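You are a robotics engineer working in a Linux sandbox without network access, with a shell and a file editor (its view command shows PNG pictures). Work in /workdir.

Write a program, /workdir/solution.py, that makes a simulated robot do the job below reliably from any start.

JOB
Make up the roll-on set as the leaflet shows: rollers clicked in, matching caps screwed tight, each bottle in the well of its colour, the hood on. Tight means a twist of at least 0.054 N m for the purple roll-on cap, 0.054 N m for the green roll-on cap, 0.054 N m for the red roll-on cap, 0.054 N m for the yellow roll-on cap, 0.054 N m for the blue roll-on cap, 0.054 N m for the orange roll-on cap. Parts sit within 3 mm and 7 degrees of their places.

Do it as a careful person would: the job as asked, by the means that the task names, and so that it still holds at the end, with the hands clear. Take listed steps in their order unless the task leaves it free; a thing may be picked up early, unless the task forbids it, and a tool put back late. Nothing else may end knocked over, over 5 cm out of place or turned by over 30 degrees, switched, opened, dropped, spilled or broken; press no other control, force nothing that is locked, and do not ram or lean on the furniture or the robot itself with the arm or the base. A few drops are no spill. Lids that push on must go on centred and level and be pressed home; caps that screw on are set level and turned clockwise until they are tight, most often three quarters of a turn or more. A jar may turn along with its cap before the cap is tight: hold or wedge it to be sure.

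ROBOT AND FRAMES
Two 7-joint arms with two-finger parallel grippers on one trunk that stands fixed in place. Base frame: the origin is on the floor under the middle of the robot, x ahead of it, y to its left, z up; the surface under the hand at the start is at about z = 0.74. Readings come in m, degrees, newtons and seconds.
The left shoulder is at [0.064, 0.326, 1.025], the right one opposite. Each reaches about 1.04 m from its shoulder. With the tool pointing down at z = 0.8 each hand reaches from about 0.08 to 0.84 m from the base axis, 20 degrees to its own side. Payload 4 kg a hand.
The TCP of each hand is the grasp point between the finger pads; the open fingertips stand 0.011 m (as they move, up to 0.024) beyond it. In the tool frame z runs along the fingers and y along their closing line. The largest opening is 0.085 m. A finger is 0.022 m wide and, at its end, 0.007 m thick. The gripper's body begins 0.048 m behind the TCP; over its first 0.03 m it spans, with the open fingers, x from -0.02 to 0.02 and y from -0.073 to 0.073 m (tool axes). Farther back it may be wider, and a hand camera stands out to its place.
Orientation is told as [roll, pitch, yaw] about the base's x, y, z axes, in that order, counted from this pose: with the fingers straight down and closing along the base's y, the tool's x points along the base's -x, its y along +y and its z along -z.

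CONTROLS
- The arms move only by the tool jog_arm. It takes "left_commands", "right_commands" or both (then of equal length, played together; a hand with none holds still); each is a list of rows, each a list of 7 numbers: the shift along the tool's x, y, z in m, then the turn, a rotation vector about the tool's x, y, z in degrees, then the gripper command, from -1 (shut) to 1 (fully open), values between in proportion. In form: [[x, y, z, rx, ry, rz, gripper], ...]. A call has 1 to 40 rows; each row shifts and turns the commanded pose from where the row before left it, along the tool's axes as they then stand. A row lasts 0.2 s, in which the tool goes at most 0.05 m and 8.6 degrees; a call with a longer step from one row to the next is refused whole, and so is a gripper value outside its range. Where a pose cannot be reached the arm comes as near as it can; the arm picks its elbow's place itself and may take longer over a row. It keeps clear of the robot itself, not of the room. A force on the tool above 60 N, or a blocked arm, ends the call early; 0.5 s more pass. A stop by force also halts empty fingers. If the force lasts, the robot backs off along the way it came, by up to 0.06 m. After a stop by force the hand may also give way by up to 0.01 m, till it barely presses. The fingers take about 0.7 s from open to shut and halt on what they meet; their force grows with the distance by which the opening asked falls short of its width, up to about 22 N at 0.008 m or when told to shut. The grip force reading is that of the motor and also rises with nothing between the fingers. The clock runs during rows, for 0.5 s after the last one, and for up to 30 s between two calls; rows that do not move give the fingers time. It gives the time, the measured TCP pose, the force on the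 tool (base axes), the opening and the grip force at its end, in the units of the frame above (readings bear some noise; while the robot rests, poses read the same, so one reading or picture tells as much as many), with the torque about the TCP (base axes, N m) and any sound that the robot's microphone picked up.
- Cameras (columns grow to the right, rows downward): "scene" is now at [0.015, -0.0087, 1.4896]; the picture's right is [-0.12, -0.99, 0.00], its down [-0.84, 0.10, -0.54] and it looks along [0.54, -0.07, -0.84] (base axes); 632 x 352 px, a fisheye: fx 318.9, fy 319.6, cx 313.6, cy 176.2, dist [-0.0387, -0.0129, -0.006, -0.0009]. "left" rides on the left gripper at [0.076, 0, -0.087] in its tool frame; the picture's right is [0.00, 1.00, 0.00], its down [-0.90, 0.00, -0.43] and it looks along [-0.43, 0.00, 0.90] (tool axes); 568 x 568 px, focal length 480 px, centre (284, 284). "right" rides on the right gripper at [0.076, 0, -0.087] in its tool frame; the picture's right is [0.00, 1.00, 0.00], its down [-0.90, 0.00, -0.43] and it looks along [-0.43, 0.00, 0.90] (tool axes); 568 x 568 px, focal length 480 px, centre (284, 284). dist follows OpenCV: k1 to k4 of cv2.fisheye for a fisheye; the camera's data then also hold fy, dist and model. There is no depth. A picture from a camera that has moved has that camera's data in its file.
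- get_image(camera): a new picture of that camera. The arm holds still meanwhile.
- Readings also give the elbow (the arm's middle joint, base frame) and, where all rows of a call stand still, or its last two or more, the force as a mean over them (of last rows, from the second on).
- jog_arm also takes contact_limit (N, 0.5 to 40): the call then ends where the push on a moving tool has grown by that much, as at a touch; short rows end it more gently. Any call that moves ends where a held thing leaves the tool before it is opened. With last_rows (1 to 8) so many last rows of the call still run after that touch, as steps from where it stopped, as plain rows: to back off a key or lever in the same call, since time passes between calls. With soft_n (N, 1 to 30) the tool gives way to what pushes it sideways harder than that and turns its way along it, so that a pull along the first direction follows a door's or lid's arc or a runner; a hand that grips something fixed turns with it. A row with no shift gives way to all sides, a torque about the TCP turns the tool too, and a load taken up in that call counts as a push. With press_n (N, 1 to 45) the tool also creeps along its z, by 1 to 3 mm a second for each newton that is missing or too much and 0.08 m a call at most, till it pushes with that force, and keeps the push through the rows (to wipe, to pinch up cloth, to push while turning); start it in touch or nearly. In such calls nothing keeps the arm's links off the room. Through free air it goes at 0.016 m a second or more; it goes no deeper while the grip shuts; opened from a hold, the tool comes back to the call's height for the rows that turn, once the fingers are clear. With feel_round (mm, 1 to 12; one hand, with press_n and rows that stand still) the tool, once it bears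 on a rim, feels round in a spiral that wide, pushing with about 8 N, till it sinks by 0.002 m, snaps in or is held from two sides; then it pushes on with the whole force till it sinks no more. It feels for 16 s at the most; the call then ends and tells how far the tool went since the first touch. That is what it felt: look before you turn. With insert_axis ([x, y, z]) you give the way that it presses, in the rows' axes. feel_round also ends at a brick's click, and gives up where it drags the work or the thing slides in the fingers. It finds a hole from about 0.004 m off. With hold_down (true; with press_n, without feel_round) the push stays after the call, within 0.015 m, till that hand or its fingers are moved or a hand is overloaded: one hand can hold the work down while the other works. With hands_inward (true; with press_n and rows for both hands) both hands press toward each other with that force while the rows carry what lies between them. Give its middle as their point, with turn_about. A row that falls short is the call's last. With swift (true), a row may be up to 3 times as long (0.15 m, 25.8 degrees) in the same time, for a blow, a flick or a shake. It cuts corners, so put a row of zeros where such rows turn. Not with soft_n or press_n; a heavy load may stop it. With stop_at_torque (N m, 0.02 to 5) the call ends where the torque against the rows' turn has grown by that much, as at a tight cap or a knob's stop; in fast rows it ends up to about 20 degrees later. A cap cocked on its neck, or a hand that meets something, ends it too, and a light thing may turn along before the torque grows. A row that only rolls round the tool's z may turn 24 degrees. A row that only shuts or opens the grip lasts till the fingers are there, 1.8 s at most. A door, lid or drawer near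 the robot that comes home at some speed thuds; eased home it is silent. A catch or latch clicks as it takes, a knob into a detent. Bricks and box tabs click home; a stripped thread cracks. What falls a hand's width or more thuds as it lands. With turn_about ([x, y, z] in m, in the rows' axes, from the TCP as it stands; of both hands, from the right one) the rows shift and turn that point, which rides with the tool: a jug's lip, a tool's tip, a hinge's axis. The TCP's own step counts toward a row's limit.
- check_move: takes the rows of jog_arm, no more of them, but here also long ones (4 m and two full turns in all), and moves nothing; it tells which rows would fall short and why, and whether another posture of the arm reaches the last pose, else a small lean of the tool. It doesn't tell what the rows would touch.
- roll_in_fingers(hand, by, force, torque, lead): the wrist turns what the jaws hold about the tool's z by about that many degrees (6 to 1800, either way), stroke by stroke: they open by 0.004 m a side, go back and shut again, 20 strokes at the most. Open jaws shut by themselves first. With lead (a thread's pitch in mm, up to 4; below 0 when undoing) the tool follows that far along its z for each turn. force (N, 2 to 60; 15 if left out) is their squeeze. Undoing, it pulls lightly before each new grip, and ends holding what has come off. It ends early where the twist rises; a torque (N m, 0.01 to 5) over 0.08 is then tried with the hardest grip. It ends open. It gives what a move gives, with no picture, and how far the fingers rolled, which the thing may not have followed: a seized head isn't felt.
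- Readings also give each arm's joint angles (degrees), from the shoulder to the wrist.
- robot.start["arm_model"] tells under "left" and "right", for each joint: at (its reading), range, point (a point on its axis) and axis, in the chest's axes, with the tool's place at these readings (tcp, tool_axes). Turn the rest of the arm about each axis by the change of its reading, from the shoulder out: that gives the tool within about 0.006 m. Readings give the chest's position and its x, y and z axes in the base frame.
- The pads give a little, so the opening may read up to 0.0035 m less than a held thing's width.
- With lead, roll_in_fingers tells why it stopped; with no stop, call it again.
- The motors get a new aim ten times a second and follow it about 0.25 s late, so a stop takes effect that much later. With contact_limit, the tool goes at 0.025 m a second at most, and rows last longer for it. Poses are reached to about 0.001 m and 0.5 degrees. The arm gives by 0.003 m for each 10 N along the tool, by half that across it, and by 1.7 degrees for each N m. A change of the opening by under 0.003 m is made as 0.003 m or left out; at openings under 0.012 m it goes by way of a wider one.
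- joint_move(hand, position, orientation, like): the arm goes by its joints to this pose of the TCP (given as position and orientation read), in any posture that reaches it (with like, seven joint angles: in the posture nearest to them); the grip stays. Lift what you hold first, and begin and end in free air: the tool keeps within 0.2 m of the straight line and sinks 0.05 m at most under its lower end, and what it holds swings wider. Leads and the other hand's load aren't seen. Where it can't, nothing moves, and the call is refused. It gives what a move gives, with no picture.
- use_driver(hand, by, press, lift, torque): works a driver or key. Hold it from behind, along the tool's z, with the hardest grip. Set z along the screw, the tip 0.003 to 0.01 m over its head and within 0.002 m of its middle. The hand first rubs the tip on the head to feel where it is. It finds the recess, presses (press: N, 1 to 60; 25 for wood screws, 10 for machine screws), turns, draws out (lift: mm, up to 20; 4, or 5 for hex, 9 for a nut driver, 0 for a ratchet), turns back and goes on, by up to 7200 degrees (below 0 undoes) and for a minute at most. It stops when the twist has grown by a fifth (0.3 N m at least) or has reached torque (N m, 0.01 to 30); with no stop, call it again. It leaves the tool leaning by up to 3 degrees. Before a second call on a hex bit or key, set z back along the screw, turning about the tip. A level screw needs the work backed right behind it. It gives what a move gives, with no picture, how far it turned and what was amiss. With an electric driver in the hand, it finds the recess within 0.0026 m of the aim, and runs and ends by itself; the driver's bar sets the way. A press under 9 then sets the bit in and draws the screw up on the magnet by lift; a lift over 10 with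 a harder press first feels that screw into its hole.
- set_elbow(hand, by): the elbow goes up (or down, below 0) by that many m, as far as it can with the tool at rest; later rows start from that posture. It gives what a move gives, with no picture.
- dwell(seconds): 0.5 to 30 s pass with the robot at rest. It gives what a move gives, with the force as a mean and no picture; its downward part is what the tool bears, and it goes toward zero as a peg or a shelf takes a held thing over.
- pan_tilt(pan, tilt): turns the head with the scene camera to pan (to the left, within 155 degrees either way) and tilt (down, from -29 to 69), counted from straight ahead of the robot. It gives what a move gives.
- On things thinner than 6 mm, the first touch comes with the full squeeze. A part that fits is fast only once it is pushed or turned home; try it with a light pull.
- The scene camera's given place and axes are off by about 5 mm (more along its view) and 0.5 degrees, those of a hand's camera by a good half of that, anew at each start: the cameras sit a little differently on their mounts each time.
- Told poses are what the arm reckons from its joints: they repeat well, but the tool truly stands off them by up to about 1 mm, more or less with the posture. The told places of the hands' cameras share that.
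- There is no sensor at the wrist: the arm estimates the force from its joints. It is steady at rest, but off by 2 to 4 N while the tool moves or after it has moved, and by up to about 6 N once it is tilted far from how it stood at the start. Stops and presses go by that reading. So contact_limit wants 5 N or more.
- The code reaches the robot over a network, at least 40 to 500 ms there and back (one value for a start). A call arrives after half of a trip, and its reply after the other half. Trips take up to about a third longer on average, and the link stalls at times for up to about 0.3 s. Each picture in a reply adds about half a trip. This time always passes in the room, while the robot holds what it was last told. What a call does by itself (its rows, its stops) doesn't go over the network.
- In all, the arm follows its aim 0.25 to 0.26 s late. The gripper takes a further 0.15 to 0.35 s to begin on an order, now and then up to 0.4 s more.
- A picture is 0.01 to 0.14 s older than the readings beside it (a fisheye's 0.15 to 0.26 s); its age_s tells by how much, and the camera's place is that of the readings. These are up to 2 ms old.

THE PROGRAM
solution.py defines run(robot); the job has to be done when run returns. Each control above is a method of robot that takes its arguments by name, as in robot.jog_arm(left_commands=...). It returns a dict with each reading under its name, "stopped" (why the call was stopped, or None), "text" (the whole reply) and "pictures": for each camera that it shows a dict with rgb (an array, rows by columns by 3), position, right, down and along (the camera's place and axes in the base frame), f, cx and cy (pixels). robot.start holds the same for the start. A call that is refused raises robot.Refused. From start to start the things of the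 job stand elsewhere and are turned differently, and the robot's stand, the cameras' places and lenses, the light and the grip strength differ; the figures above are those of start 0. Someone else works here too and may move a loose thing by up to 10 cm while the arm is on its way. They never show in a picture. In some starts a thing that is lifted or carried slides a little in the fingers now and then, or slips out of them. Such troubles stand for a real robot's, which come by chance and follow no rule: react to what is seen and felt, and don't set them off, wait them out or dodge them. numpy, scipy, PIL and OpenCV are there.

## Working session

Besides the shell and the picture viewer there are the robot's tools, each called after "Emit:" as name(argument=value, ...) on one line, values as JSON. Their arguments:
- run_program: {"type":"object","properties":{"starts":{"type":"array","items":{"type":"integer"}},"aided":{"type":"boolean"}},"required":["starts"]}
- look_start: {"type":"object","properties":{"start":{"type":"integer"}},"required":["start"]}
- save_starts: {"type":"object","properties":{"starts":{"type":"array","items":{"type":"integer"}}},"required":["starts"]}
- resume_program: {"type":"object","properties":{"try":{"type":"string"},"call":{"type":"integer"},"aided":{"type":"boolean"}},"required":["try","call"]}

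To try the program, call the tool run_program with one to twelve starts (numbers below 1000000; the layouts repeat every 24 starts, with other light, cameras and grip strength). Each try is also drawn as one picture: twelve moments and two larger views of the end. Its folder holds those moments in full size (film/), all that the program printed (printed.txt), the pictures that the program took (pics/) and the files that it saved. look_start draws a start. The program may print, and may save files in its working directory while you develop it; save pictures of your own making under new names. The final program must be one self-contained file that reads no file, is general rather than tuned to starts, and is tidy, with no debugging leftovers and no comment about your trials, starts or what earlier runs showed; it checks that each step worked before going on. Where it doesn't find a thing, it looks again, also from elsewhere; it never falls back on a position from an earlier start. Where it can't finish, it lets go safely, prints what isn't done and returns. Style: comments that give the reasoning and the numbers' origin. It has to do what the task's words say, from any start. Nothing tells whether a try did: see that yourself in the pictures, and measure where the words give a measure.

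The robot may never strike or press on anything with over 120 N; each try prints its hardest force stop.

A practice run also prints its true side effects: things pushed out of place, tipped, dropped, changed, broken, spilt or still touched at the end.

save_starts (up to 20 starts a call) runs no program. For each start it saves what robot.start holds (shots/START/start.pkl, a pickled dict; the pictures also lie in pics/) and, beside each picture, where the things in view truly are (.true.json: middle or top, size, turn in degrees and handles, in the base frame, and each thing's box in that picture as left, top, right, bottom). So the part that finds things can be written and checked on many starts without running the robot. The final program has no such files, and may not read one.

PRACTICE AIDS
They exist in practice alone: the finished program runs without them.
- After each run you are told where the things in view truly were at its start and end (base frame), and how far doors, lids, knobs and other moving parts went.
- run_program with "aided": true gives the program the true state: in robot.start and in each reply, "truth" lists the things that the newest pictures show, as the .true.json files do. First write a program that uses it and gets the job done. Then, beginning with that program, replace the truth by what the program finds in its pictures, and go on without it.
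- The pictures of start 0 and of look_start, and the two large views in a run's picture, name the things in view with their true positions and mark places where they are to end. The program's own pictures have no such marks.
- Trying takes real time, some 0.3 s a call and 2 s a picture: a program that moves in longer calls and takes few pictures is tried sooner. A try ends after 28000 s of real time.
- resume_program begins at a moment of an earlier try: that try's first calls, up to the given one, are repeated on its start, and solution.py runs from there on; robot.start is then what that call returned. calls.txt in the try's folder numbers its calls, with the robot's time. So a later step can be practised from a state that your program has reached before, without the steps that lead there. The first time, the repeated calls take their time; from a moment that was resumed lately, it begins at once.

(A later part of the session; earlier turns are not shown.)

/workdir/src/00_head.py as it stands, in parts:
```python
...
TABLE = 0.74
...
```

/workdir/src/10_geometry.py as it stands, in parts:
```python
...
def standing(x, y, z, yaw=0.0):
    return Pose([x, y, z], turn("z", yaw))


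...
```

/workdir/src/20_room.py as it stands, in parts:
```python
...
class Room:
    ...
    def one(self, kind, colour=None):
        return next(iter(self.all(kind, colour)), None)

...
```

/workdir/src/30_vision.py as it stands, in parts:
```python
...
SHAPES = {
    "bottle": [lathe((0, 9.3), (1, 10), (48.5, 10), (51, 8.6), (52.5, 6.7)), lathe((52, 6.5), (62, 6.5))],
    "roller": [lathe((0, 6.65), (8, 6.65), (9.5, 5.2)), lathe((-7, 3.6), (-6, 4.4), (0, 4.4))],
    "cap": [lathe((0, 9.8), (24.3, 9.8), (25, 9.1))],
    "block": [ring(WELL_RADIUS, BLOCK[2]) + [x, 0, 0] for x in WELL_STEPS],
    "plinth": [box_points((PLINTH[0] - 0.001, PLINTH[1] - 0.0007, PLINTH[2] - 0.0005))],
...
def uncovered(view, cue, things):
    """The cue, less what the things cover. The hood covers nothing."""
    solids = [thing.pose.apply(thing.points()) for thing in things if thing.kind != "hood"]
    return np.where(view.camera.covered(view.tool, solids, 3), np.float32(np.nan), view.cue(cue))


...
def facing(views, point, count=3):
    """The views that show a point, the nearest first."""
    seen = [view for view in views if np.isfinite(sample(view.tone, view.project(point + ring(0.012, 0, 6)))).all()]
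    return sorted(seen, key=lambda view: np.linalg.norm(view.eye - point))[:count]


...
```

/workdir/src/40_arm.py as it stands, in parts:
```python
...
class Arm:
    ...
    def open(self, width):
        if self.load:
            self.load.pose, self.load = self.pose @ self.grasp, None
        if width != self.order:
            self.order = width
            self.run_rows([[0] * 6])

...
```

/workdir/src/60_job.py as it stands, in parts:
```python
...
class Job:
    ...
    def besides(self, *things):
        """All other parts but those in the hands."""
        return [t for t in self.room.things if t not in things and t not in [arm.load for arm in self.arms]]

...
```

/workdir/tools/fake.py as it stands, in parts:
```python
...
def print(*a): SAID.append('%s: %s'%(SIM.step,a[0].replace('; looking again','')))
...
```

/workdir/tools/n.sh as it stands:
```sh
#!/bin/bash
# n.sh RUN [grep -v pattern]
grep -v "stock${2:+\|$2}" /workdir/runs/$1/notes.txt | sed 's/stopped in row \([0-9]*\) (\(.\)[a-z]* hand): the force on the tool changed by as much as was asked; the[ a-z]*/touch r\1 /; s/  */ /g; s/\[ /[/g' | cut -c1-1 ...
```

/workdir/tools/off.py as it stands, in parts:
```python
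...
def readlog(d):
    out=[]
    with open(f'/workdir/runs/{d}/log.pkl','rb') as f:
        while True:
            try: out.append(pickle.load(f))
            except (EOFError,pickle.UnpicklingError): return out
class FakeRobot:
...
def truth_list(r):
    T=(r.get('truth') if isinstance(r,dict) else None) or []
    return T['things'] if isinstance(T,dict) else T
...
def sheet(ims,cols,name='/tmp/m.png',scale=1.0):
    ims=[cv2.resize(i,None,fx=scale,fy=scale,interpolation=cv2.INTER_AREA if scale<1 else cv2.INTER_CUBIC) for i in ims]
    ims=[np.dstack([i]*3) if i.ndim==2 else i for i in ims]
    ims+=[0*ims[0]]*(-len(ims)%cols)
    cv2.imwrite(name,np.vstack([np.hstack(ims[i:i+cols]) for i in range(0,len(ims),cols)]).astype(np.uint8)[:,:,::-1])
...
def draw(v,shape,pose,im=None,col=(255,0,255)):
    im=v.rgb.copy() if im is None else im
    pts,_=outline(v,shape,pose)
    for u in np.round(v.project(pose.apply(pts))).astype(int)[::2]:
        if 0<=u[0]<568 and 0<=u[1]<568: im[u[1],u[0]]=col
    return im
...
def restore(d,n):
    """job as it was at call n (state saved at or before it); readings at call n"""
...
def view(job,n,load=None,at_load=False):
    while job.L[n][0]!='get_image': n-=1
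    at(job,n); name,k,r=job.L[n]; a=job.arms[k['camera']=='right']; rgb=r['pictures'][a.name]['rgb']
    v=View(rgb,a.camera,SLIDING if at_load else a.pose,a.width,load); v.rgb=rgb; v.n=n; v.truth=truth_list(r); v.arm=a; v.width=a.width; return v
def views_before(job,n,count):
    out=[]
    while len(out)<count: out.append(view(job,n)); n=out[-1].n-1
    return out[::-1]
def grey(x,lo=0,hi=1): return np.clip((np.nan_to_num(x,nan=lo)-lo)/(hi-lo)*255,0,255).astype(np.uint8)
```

```bash
cd /workdir; tools/n.sh 022_start2 | sed -n '/^tighten cap purple/,/^fit hood/p' | cut -c1-150 | head -62; tools/n.sh 022_start3 | sed -n '/^tighten cap purple/,/^fit hood/p' | grep "align\|tighten"
```

```text
tighten cap purple (call 1034, t=1986, real 2087, cpu 151)
 align [1041] moved [0.7 0.1] yaw 0.00 contrast 0.80 err [0.2 -0.5 0. ] tilt 0
 align [1055] moved [0.2 -0.9] yaw 0.00 contrast 0.59 err [0.5 -0.3 -0. ] tilt 0
 [1063 roll_in_fingers] the twist at the wrist rose to the torque asked for z=0.8472 F=[1.8, 0.0, 2.3] 341.0
 [1064 roll_in_fingers] the twist at the wrist rose to the torque asked for z=0.8476 F=[2.0, 2.8, 1.9] 2.0
tighten cap green (call 1071, t=2127, real 2285, cpu 152)
 align [1078] moved [0.3 0.1] yaw 0.00 contrast 0.78 err [0.6 -1.3 0. ] tilt 0
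 align [1092] moved [-0.2 -0.1] yaw 0.00 contrast 0.44 err [0.4 -0.4 -0. ] tilt 0
 [1099 roll_in_fingers] the grip shut on nothing z=0.8624 F=[1.0, 1.4, 2.2] 340.0
 [1100 roll_in_fingers] the jaws are shut, and hold nothing z=0.8624 F=[1.2, 1.4, 2.3] 0.0
 [1101 roll_in_fingers] the jaws are shut, and hold nothing z=0.8624 F=[1.1, 1.3, 2.3] 0.0
 [1102 roll_in_fingers] the jaws are shut, and hold nothing z=0.8624 F=[1.1, 1.3, 2.2] 0.0
 [1103 roll_in_fingers] the jaws are shut, and hold nothing z=0.8624 F=[1.2, 1.4, 2.3] 0.0
 [1104 roll_in_fingers] the jaws are shut, and hold nothing z=0.8624 F=[1.1, 1.4, 2.2] 0.0
 !! [1110] the green cap does not come tight
 > the green cap does not come tight; looking again
survey (call 1118, t=2261, real 2473, cpu 154)
 missed []
tighten cap green (call 1192, t=2396, real 2570, cpu 167)
 align [1199] moved [-0.2 0.2] yaw 0.00 contrast 0.48 err [0.6 -0.6 2. ] tilt 0
 align [1213] moved [0.8 -0.6] yaw 0.00 contrast 0.48 err [1.4 -1.2 2. ] tilt 0
 [1221 roll_in_fingers] the twist at the wrist rose to the torque asked for z=0.8494 F=[2.3, 0.0, 1.6] 2.0
 [1222 roll_in_fingers] the twist at the wrist rose to the torque asked for z=0.8498 F=[0.5, 1.4, 2.4] 2.0
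tighten cap red (call 1229, t=2528, real 2722, cpu 168)
 align [1244] moved [-0.2 1.2] yaw 0.00 contrast 0.68 err [1.4 -0.8 1. ] tilt 0
 align [1259] moved [-0.9 -0.2] yaw 0.00 contrast 0.63 err [0.5 -0. 1. ] tilt 0
 [1270 roll_in_fingers] the twist at the wrist rose to the torque asked for z=0.8524 F=[0.2, 0.5, -1.4] 209.0
 [1271 roll_in_fingers] the twist at the wrist rose to the torque asked for z=0.8525 F=[0.2, -0.1, 0.6] 2.0
tighten cap yellow (call 1278, t=2688, real 2911, cpu 170)
 align [1285] moved [1. 0.8] yaw 0.00 contrast 0.82 err [1.6 0.1 0. ] tilt 0
 align [1299] moved [-1.5 -0.3] yaw 0.00 contrast 0.64 err [0.1 -0.2 0. ] tilt 0
 [1307 roll_in_fingers] the twist at the wrist rose to the torque asked for z=0.8477 F=[1.0, -0.7, 0.3] 350.0
 [1308 roll_in_fingers] the twist at the wrist rose to the torque asked for z=0.8480 F=[0.1, 0.5, -0.2] 2.0
tighten cap blue (call 1315, t=2828, real 3114, cpu 172)
 align [1322] moved [0.5 0.8] yaw 0.00 contrast 0.42 err [0.8 -0.1 0. ] tilt 0
 align [1336] moved [-0.5 -0.7] yaw 0.00 contrast 0.52 err [-0.7 0.1 0. ] tilt 1
 [1348 roll_in_fingers] the twist at the wrist rose to the torque asked for z=0.8524 F=[0.2, 1.1, 0.8] 302.0
 [1349 roll_in_fingers] the twist at the wrist rose to the torque asked for z=0.8521 F=[0.9, 0.5, 0.7] 2.0
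tighten cap orange (call 1356, t=2965, real 3271, cpu 173)
 align [1363] moved [1. 0.8] yaw 0.00 contrast 0.75 err [0.5 0.1 0. ] tilt 0
 align [1377] moved [-0.9 -0.7] yaw 0.00 contrast 0.63 err [-0.4 -0.6 0. ] tilt 0
 [1385 roll_in_fingers] the twist at the wrist rose to the torque asked for z=0.8469 F=[1.5, -0.2, 0.7] 351.0
 [1386 roll_in_fingers] the twist at the wrist rose to the torque asked for z=0.8468 F=[2.7, 0.7, -1.4] 2.0
fit hood None (call 1393, t=3103, real 3402, cpu 174)
tighten cap purple (call 1047, t=1841, real 1950, cpu 168)
 align [1062] moved [-1.2 -0.1] yaw 0.00 contrast 0.50 err [0.1 -0.5 0. ] tilt 0
 align [1076] moved [0.3 -0.6] yaw -0.00 contrast 0.58 err [0.4 -0. -0. ] tilt 0
tighten cap green (call 1093, t=2002, real 2145, cpu 169)
 align [1108] moved [0.5 0.2] yaw -0.00 contrast 0.50 err [0.6 -0.1 1. ] tilt 0
 align [1123] moved [-0. 0.] yaw -0.00 contrast 0.42 err [0.6 -0.1 1. ] tilt 0
tighten cap red (call 1139, t=2149, real 2358, cpu 171)
 align [1146] moved [-1. 0.3] yaw -0.00 contrast 0.52 err [0.2 -0.2 0. ] tilt 0
 align [1160] moved [0.5 0.2] yaw -0.00 contrast 0.57 err [-0.2 -0. -0. ] tilt 0
tighten cap yellow (call 1178, t=2274, real 2506, cpu 173)
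 align [1185] moved [2.8 0.9] yaw -0.00 contrast 0.82 err [0.2 -0.5 0. ] tilt 0
 align [1199] moved [-0.9 -0.6] yaw -0.00 contrast 0.72 err [0.3 -0.1 -0. ] tilt 0
tighten cap blue (call 1217, t=2401, real 2706, cpu 174)
 align [1224] moved [4.6 1.8] yaw -0.00 contrast 0.49 err [1.5 -0.7 0. ] tilt 0
 align [1238] moved [-0.9 0.2] yaw -0.00 contrast 0.50 err [-0.3 -0.5 -0. ] tilt 0
tighten cap orange (call 1255, t=2526, real 2877, cpu 176)
 align [1265] moved [2.7 1.6] yaw -0.00 contrast 0.86 err [0. -1.3 0. ] tilt 0
 align [1280] moved [-0.1 -0.2] yaw -0.00 contrast 0.70 err [-0.1 -0.5 -0. ] tilt 0
```

```bash
cd /workdir; cat > /tmp/rl.py <<'E'
import sys; ds=sys.argv[1:]
exec(open('/workdir/tools/off.py').read())
for d in ds:
    L=readlog(d); out=[]; prev=None
    for i,(n,k,r) in enumerate(L):
        if isinstance(r,str): continue
        if n=='roll_in_fingers':
            h=k['hand']; o='left' if h=='right' else 'right'
            if prev[0]!=n: out.append('\n %d %s z0 %.1f |'%(i,h[0],1000*(prev[2][h+'_position'][2]-0.852))); p0=np.array(prev[2][h+'_position'])
            out.append('%.0f %s z%.1f xy%.1f w%.1f Mh%.2f;'%(r.get('fingers rolled',0),(r['stopped'] or '')[4:9],1000*(r[h+'_position'][2]-0.852),1000*np.linalg.norm((r[h+'_position']-p0)[:2]),1000*r[h+'_width'],r[o+'_moment'][2]))
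        if 'left_position' in r: prev=(n,k,r)
    print(d,' '.join(out[:60]))
    if d=='022_start2': print(L[1098][2]['text'][:900]); print(L[1099][2]['text'][:400])
E
python /tmp/rl.py 022_start2 022_start3 022_start4 022_start9 022_start11
```

```text
022_start2 
 1062 l z0 -0.1 | 360  z-2.8 xy0.1 w30.8 Mh0.04; 341 twist z-4.8 xy0.9 w30.8 Mh0.03; 2 twist z-4.4 xy0.8 w30.8 Mh0.01; 
 1099 l z0 0.0 | 340 grip  z10.4 xy5.8 w0.0 Mh0.10; 0 jaws  z10.4 xy5.8 w0.0 Mh0.08; 0 jaws  z10.4 xy5.8 w0.0 Mh0.08; 0 jaws  z10.4 xy5.8 w0.0 Mh0.09; 0 jaws  z10.4 xy5.8 w0.0 Mh0.08; 0 jaws  z10.4 xy5.8 w0.0 Mh0.05; 
 1220 l z0 -0.8 | 360  z-3.2 xy1.8 w29.9 Mh0.05; 2 twist z-2.6 xy1.8 w29.9 Mh0.13; 2 twist z-2.2 xy1.6 w30.8 Mh0.08; 
 1269 r z0 4.0 | 360  z2.1 xy1.2 w29.9 Mh0.48; 209 twist z0.4 xy1.1 w30.8 Mh0.70; 2 twist z0.5 xy1.6 w30.8 Mh0.77; 
 1306 r z0 0.0 | 360  z-1.8 xy0.7 w29.6 Mh0.49; 350 twist z-4.3 xy0.2 w29.6 Mh0.80; 2 twist z-4.0 xy0.6 w29.6 Mh0.51; 
 1347 r z0 3.8 | 360  z2.0 xy2.3 w30.8 Mh0.44; 302 twist z0.4 xy2.3 w29.9 Mh0.81; 2 twist z0.1 xy2.6 w30.8 Mh0.60; 
 1384 r z0 -0.7 | 360  z-2.7 xy0.2 w29.6 Mh0.46; 351 twist z-5.1 xy0.2 w29.6 Mh0.55; 2 twist z-5.2 xy0.5 w29.9 Mh0.76;
t: 2167.9
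left_position: [0.6768, 0.0121, 0.852]
left_orientation: [-0.1, -0.5, 150.1]
left_wrist_force: [1.3, 0.0, 1.8]
left_moment: [0.08, 0.06, -0.08]
left_width: 0.0275
left_grasp_force: 0.1
left_joint angles: [27.0, 65.9, -1.0, 30.5, 1.0, 84.1, 2.4]
left_elbow: [0.4051, 0.161, 1.1961]
right_position: [0.6595, 0.0117, 0.7938]
right_orientation: [2.4, 82.2, -177.4]
right_wrist_force: [-2.2, -1.4, 2.2]
right_moment: [-0.05, -0.27, 0.05]
right_width: 0.0196
right_grasp_force: 42.1
right_joint angles: [46.6, 73.3, -3.8, 98.2, -48.7, -79.2, 9.2]
right_elbow: [0.3409, -0.0408, 1.1459]
left joints allow a turn about the tool's z of: [180.0, -190.0]
chest position: [0.0, 0.0, 1.0247]
chest axes: [[1.0, 0.0, 0.0], [0.0, 1.0, 0.0], [0.0, 0.0, 1.0]]
head pan, tilt: [6.7, 38.4]
t: 2215.7
left_position: [0.6765, 0.0063, 0.8624]
left_orientation: [-0.1, -0.8, 165.4]
left_wrist_force: [1.0, 1.4, 2.2]
left_mean force: [1.06, 1.32, 2.89]
left_moment: [-0.17, 0.08, 0.1]
left_width: 0.0
left_grasp_force: 29.7
left_joint angles: [27.9, 66.9, 1.8, 26.4, -1.7, 87.5, -12.6]
left_elbow: [0.4049, 0.154, 1.19]
right_position: [0.66, 0.0111, 0.7942]
right_orientation: [0.3, 81.9, -179.
022_start3 
 1083 l z0 -0.4 | 360  z-2.1 xy0.7 w31.2 Mh0.07; 360  z-4.3 xy1.3 w31.2 Mh0.01; 2 twist z-4.1 xy0.8 w31.2 Mh-0.02; 2 twist z-4.1 xy1.1 w30.9 Mh0.09; 
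 1130 r z0 -2.5 | 360  z-5.4 xy1.0 w29.7 Mh0.05; 261 twist z-7.1 xy0.6 w29.7 Mh0.07; 2 twist z-7.0 xy0.9 w30.0 Mh0.25; 
 1168 r z0 0.2 | 360  z-2.2 xy0.5 w31.2 Mh0.12; 322 twist z-3.6 xy0.3 w30.9 Mh0.12; 2 twist z-3.5 xy0.2 w30.0 Mh0.48; 
 1207 r z0 0.2 | 360  z-2.2 xy0.7 w30.9 Mh0.12; 312 twist z-4.0 xy1.0 w30.0 Mh0.10; 2 twist z-3.9 xy1.1 w30.0 Mh0.07; 
 1245 r z0 -0.2 | 360  z-2.6 xy0.5 w30.9 Mh0.14; 312 twist z-4.4 xy0.3 w30.0 Mh0.14; 2 twist z-4.3 xy0.4 w30.9 Mh0.12; 
 1287 r z0 0.4 | 360  z-2.2 xy0.6 w31.2 Mh0.28; 271 twist z-3.8 xy0.8 w31.2 Mh0.28; 2 twist z-3.7 xy1.1 w30.9 Mh0.01;
022_start4 
 1266 l z0 -0.1 | 360  z-2.3 xy0.5 w30.0 Mh-0.58; 360  z-3.9 xy2.3 w30.0 Mh-0.70; 2 twist z-3.7 xy1.9 w30.8 Mh-0.61; 2 twist z-3.6 xy2.0 w29.6 Mh-0.58; 
 1312 r z0 0.6 | 360  z-2.0 xy0.4 w29.6 Mh0.09; 312 twist z-4.5 xy0.7 w30.4 Mh0.13; 2 twist z-4.2 xy0.8 w29.6 Mh0.12; 
 1349 r z0 0.3 | 360  z-2.6 xy1.8 w29.6 Mh0.07; 322 twist z-5.4 xy1.5 w29.6 Mh-0.07; 2 twist z-5.2 xy1.5 w30.0 Mh-0.14; 
 1389 r z0 -0.2 | 360  z-2.1 xy0.9 w29.6 Mh0.11; 312 twist z-4.1 xy0.6 w29.6 Mh0.11; 1 twist z-4.0 xy0.9 w29.6 Mh0.24; 
 1431 r z0 3.8 | 360  z1.4 xy0.9 w29.6 Mh0.10; 322 twist z-0.9 xy0.9 w29.6 Mh0.19; 2 twist z-0.9 xy1.1 w29.6 Mh0.10; 
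 1470 r z0 0.6 | 360  z-1.8 xy0.4 w29.6 Mh0.14; 323 twist z-2.9 xy1.0 w29.6 Mh0.00; 2 twist z-2.7 xy0.9 w29.6 Mh0.01;
022_start9 
 1114 r z0 0.1 | 360  z-2.0 xy0.7 w31.1 Mh0.11; 322 twist z-4.5 xy0.7 w31.1 Mh0.26; 2 twist z-4.3 xy0.7 w31.1 Mh0.29; 
 1152 r z0 0.3 | 360  z-1.2 xy0.4 w30.8 Mh0.00; 351 twist z-3.4 xy0.0 w30.0 Mh0.23; 2 twist z-3.2 xy0.5 w30.8 Mh0.20; 
 1190 r z0 0.7 | 360  z-1.1 xy1.2 w30.8 Mh0.11; 322 twist z-4.0 xy1.6 w30.0 Mh0.18; 2 twist z-3.6 xy1.9 w31.1 Mh0.23; 
 1230 r z0 0.4 | 360  z-0.3 xy2.1 w31.1 Mh0.15; 296 twist z-0.4 xy1.6 w30.8 Mh0.36; 2 twist z-0.3 xy1.6 w30.8 Mh0.37; 
 1269 r z0 0.2 | 360  z-1.8 xy0.4 w30.8 Mh0.11; 324 twist z-3.7 xy0.9 w30.8 Mh0.11; 2 twist z-3.7 xy1.0 w30.0 Mh0.16; 
 1310 r z0 -1.0 | 360  z-3.5 xy1.7 w31.1 Mh0.31; 299 twist z-4.6 xy1.0 w31.1 Mh0.05; 2 twist z-4.5 xy1.1 w30.8 Mh0.18;
022_start11 
 981 r z0 0.3 | 360  z-1.9 xy0.6 w30.8 Mh-0.28; 351 twist z-3.1 xy0.4 w30.8 Mh-0.06; 2 twist z-3.1 xy0.3 w30.0 Mh-0.25; 
 1018 r z0 -0.1 | 360  z-2.7 xy1.4 w30.8 Mh-0.30; 322 twist z-5.4 xy0.4 w30.8 Mh-0.25; 2 twist z-5.3 xy0.2 w30.8 Mh-0.19; 
 1060 r z0 3.8 | 360  z2.5 xy0.5 w30.0 Mh-0.13; 312 twist z0.9 xy0.3 w30.0 Mh-0.39; 2 twist z0.7 xy0.6 w30.8 Mh-0.11; 
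 1103 r z0 3.7 | 360  z2.3 xy2.0 w29.7 Mh-0.22; 350 twist z0.7 xy1.7 w29.7 Mh-0.18; 1 twist z0.8 xy1.7 w29.7 Mh-0.23; 
 1144 r z0 4.0 | 360  z2.7 xy0.4 w30.8 Mh-0.24; 360  z0.5 xy1.1 w30.8 Mh-0.08; 2 twist z1.0 xy0.8 w29.7 Mh-0.37; 2 twist z1.1 xy0.9 w30.0 Mh-0.14; 
 1184 r z0 0.6 | 360  z-2.1 xy0.7 w30.8 Mh-0.10; 322 twist z-3.9 xy0.6 w30.0 Mh-0.33; 2 twist z-3.9 xy0.9 w30.8 Mh-0.37;
```

```bash
cd /workdir; cat > /tmp/pl.py <<'E'
import sys; d=sys.argv[1]; a,b=map(int,sys.argv[2:4])
exec(open('/workdir/tools/off.py').read())
L=readlog(d); last=None
for i,(n,k,r) in enumerate(L[:b]):
    if i<a or isinstance(r,str): continue
    T=[x for x in truth_list(r) if 'plinth' in x['name'] or 'well block' in x['name']]
    if T:
        c=(*T[0]['centre'][:2],T[0]['yaw'])
        if c!=last: print(i,n[:6],k.get('hand') or [x[:5] for x in k if 'comm' in x],c,end=' | '); last=c
print()
E
python /tmp/pl.py 022_start3 1047 1300; python /tmp/pl.py 022_start2 1034 1393; python /tmp/pl.py 022_start9 1080 1330; python - <<'E'
exec(open('/workdir/tools/off.py').read())
L=readlog('022_start11')
for i in range(1050,1061):
    n,k,r=L[i]
    if n=='jog_arm': print(i,np.sum(k['right_commands'],0)[:3].round(4),r['right_position'],r['right_orientation'],r['stopped'],[l for l in r['text'].split('\n') if not l.startswith(('left','right','chest','head','t:'))])
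E
```

```text
1047 jog_ar ['left_'] (0.642, -0.084, -79.0) | 1083 roll_i left (0.641, -0.084, -79.0) | 1169 roll_i right (0.642, -0.084, -75.0) | 1191 jog_ar ['left_'] (0.642, -0.083, -75.0) | 1194 joint_ right (0.642, -0.084, -75.0) | 1216 jog_ar ['left_'] (0.642, -0.083, -75.0) | 1231 jog_ar ['left_'] (0.643, -0.083, -75.0) | 1245 roll_i right (0.643, -0.083, -74.0) | 1246 roll_i right (0.642, -0.083, -73.0) | 1255 jog_ar ['left_'] (0.641, -0.082, -73.0) | 1288 roll_i right (0.641, -0.082, -74.0) | 
1034 jog_ar ['right'] (0.676, -0.039, -90.0) | 1062 roll_i left (0.676, -0.04, -90.0) | 1099 roll_i left (0.683, -0.041, -83.0) | 1109 jog_ar ['right'] (0.683, -0.04, -83.0) | 1228 jog_ar ['right'] (0.683, -0.039, -83.0) | 1265 jog_ar ['right'] (0.684, -0.039, -83.0) | 1268 jog_ar ['right'] (0.683, -0.039, -83.0) | 1269 roll_i right (0.683, -0.04, -83.0) | 1270 roll_i right (0.683, -0.039, -83.0) | 1292 jog_ar ['left_'] (0.684, -0.039, -83.0) | 1293 jog_ar ['right'] (0.683, -0.039, -83.0) | 1328 jog_ar ['left_'] (0.683, -0.038, -83.0) | 1334 get_im [] (0.683, -0.039, -83.0) | 1348 roll_i right (0.683, -0.038, -83.0) | 
1080 get_im [] (0.627, -0.161, -87.0) | 1084 jog_ar ['left_'] (0.628, -0.161, -87.0) | 1153 roll_i right (0.627, -0.161, -86.0) | 1190 roll_i right (0.628, -0.161, -86.0) | 1191 roll_i right (0.628, -0.161, -85.0) | 1231 roll_i right (0.627, -0.161, -85.0) | 1270 roll_i right (0.625, -0.161, -83.0) | 
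1050 [-0.0002 -0.0352  0.0552] [0.674, -0.1024, 0.8817] [0.1, -0.1, -164.9] None []
1051 [0.0004 0.001  0.0047] [0.6749, -0.1033, 0.8765] [0.1, -0.1, -164.9] None []
1052 [-0.0003 -0.0001  0.0185] [0.6748, -0.104, 0.8582] [-0.4, 0.2, -164.9] None []
1053 [-0.     -0.0007  0.0022] [0.6744, -0.1026, 0.8571] [0.2, 0.0, -164.9] None []
1054 [0.     0.0007 0.0031] [0.6753, -0.1029, 0.8569] [0.2, -0.1, -165.4] None []
1055 [-0.0008  0.0002  0.0049] [0.6752, -0.1028, 0.8568] [0.2, 0.5, -164.8] None []
1056 [-0.0007  0.0003  0.0048] [0.6764, -0.1026, 0.8565] [0.3, 0.4, -164.8] None []
1057 [-0.0019  0.0002  0.0045] [0.6758, -0.1023, 0.8562] [-0.1, 0.1, -165.2] None []
1058 [-0.0014  0.0007  0.0042] [0.6755, -0.1028, 0.8561] [0.2, 0.3, -165.0] None []
1059 [-0.001   0.0002  0.0041] [0.6752, -0.1027, 0.8558] [0.4, 0.1, -165.0] None []
```

```bash
cd /workdir; cat > /tmp/v9.py <<'E'
exec(open('/workdir/tools/off.py').read())
job=restore('022_start9',1597); ims=[]; pl=job.room.one('plinth')
V=views_before(job,1602,2)
for v in V: ims.append(draw(v,SHAPES['plinth'],standing(0.625,-0.161,TABLE,-83)))
ims.append(grey(uncovered(V[0],'walnut',job.besides(pl))))
ims+= [v.rgb for v in views_before(job,1352,2)]
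ns=[i for i in range(1362,1435) if job.L[i][0]=='get_image']; V=[view(job,n) for n in ns]
v=facing(V,np.array([0.361,0.159,0.83]),4); print(len(v)); ims.append(v[0].rgb)
sheet([np.clip(np.dstack([i]*3) if i.ndim==2 else i*1.5,0,255).astype(np.uint8) for i in ims],3,scale=0.75)
E
python /tmp/v9.py
```

```text
1
```

View /tmp/m.png

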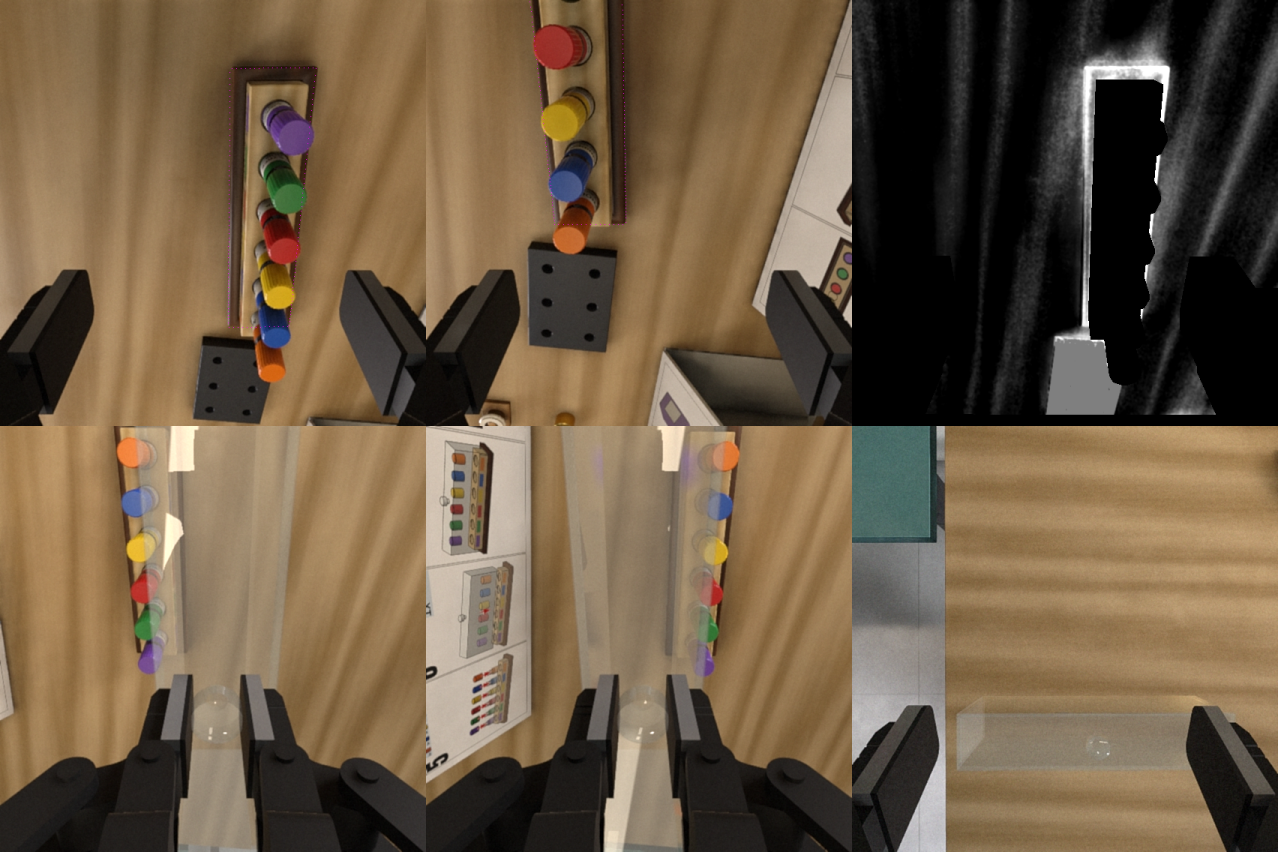

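```bash
cd /workdir; cat > /tmp/fm.py <<'E'
exec(open('/workdir/tools/off.py').read())
out=[]
for d in sorted(os.listdir('runs')):
    if d[:3]<'019' or not glob.glob(f'runs/{d}/state*.pkl'): continue
    try: job=restore(d,0)
    except Exception as e: print(d,e); continue
    L=job.L; told=Job(FakeRobot(L[0][2])); ns=[i for i,l in enumerate(L) if l[0]=='get_image'][:21]
    for a,t in zip(job.arms,told.arms):
        im=np.mean([L[n][2]['pictures'][a.name]['rgb'] for n in ns if L[n][1]['camera']==a.name and L[n][2][a.name+'_width']>0.084],0)
        out.append((d,a.name,im.astype(np.float32),a.camera.mount.p,a.camera.mount.R,t.camera.mount.p,t.camera.mount.R,a.camera.focal,a.camera.centre,a.camera.wood))
pickle.dump(out,open('/tmp/fingers.pkl','wb')); print(len(out))
im=out[-1][2]; sheet([np.clip(im[350:568,:160]*2,0,255).astype(np.uint8),np.clip(out[-5][2][350:568,:160]*2,0,255).astype(np.uint8)],2,scale=3)
E
python /tmp/fm.py
```

```text
Traceback (most recent call last):
  File "/tmp/fm.py", line 9, in <module>
    im=np.mean([L[n][2]['pictures'][a.name]['rgb'] for n in ns if L[n][1]['camera']==a.name and L[n][2][a.name+'_width']>0.084],0)
                                                                                                ~~~~~~~^^^^^^^^^^^^^^^^^
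KeyError: 'left_width'
```

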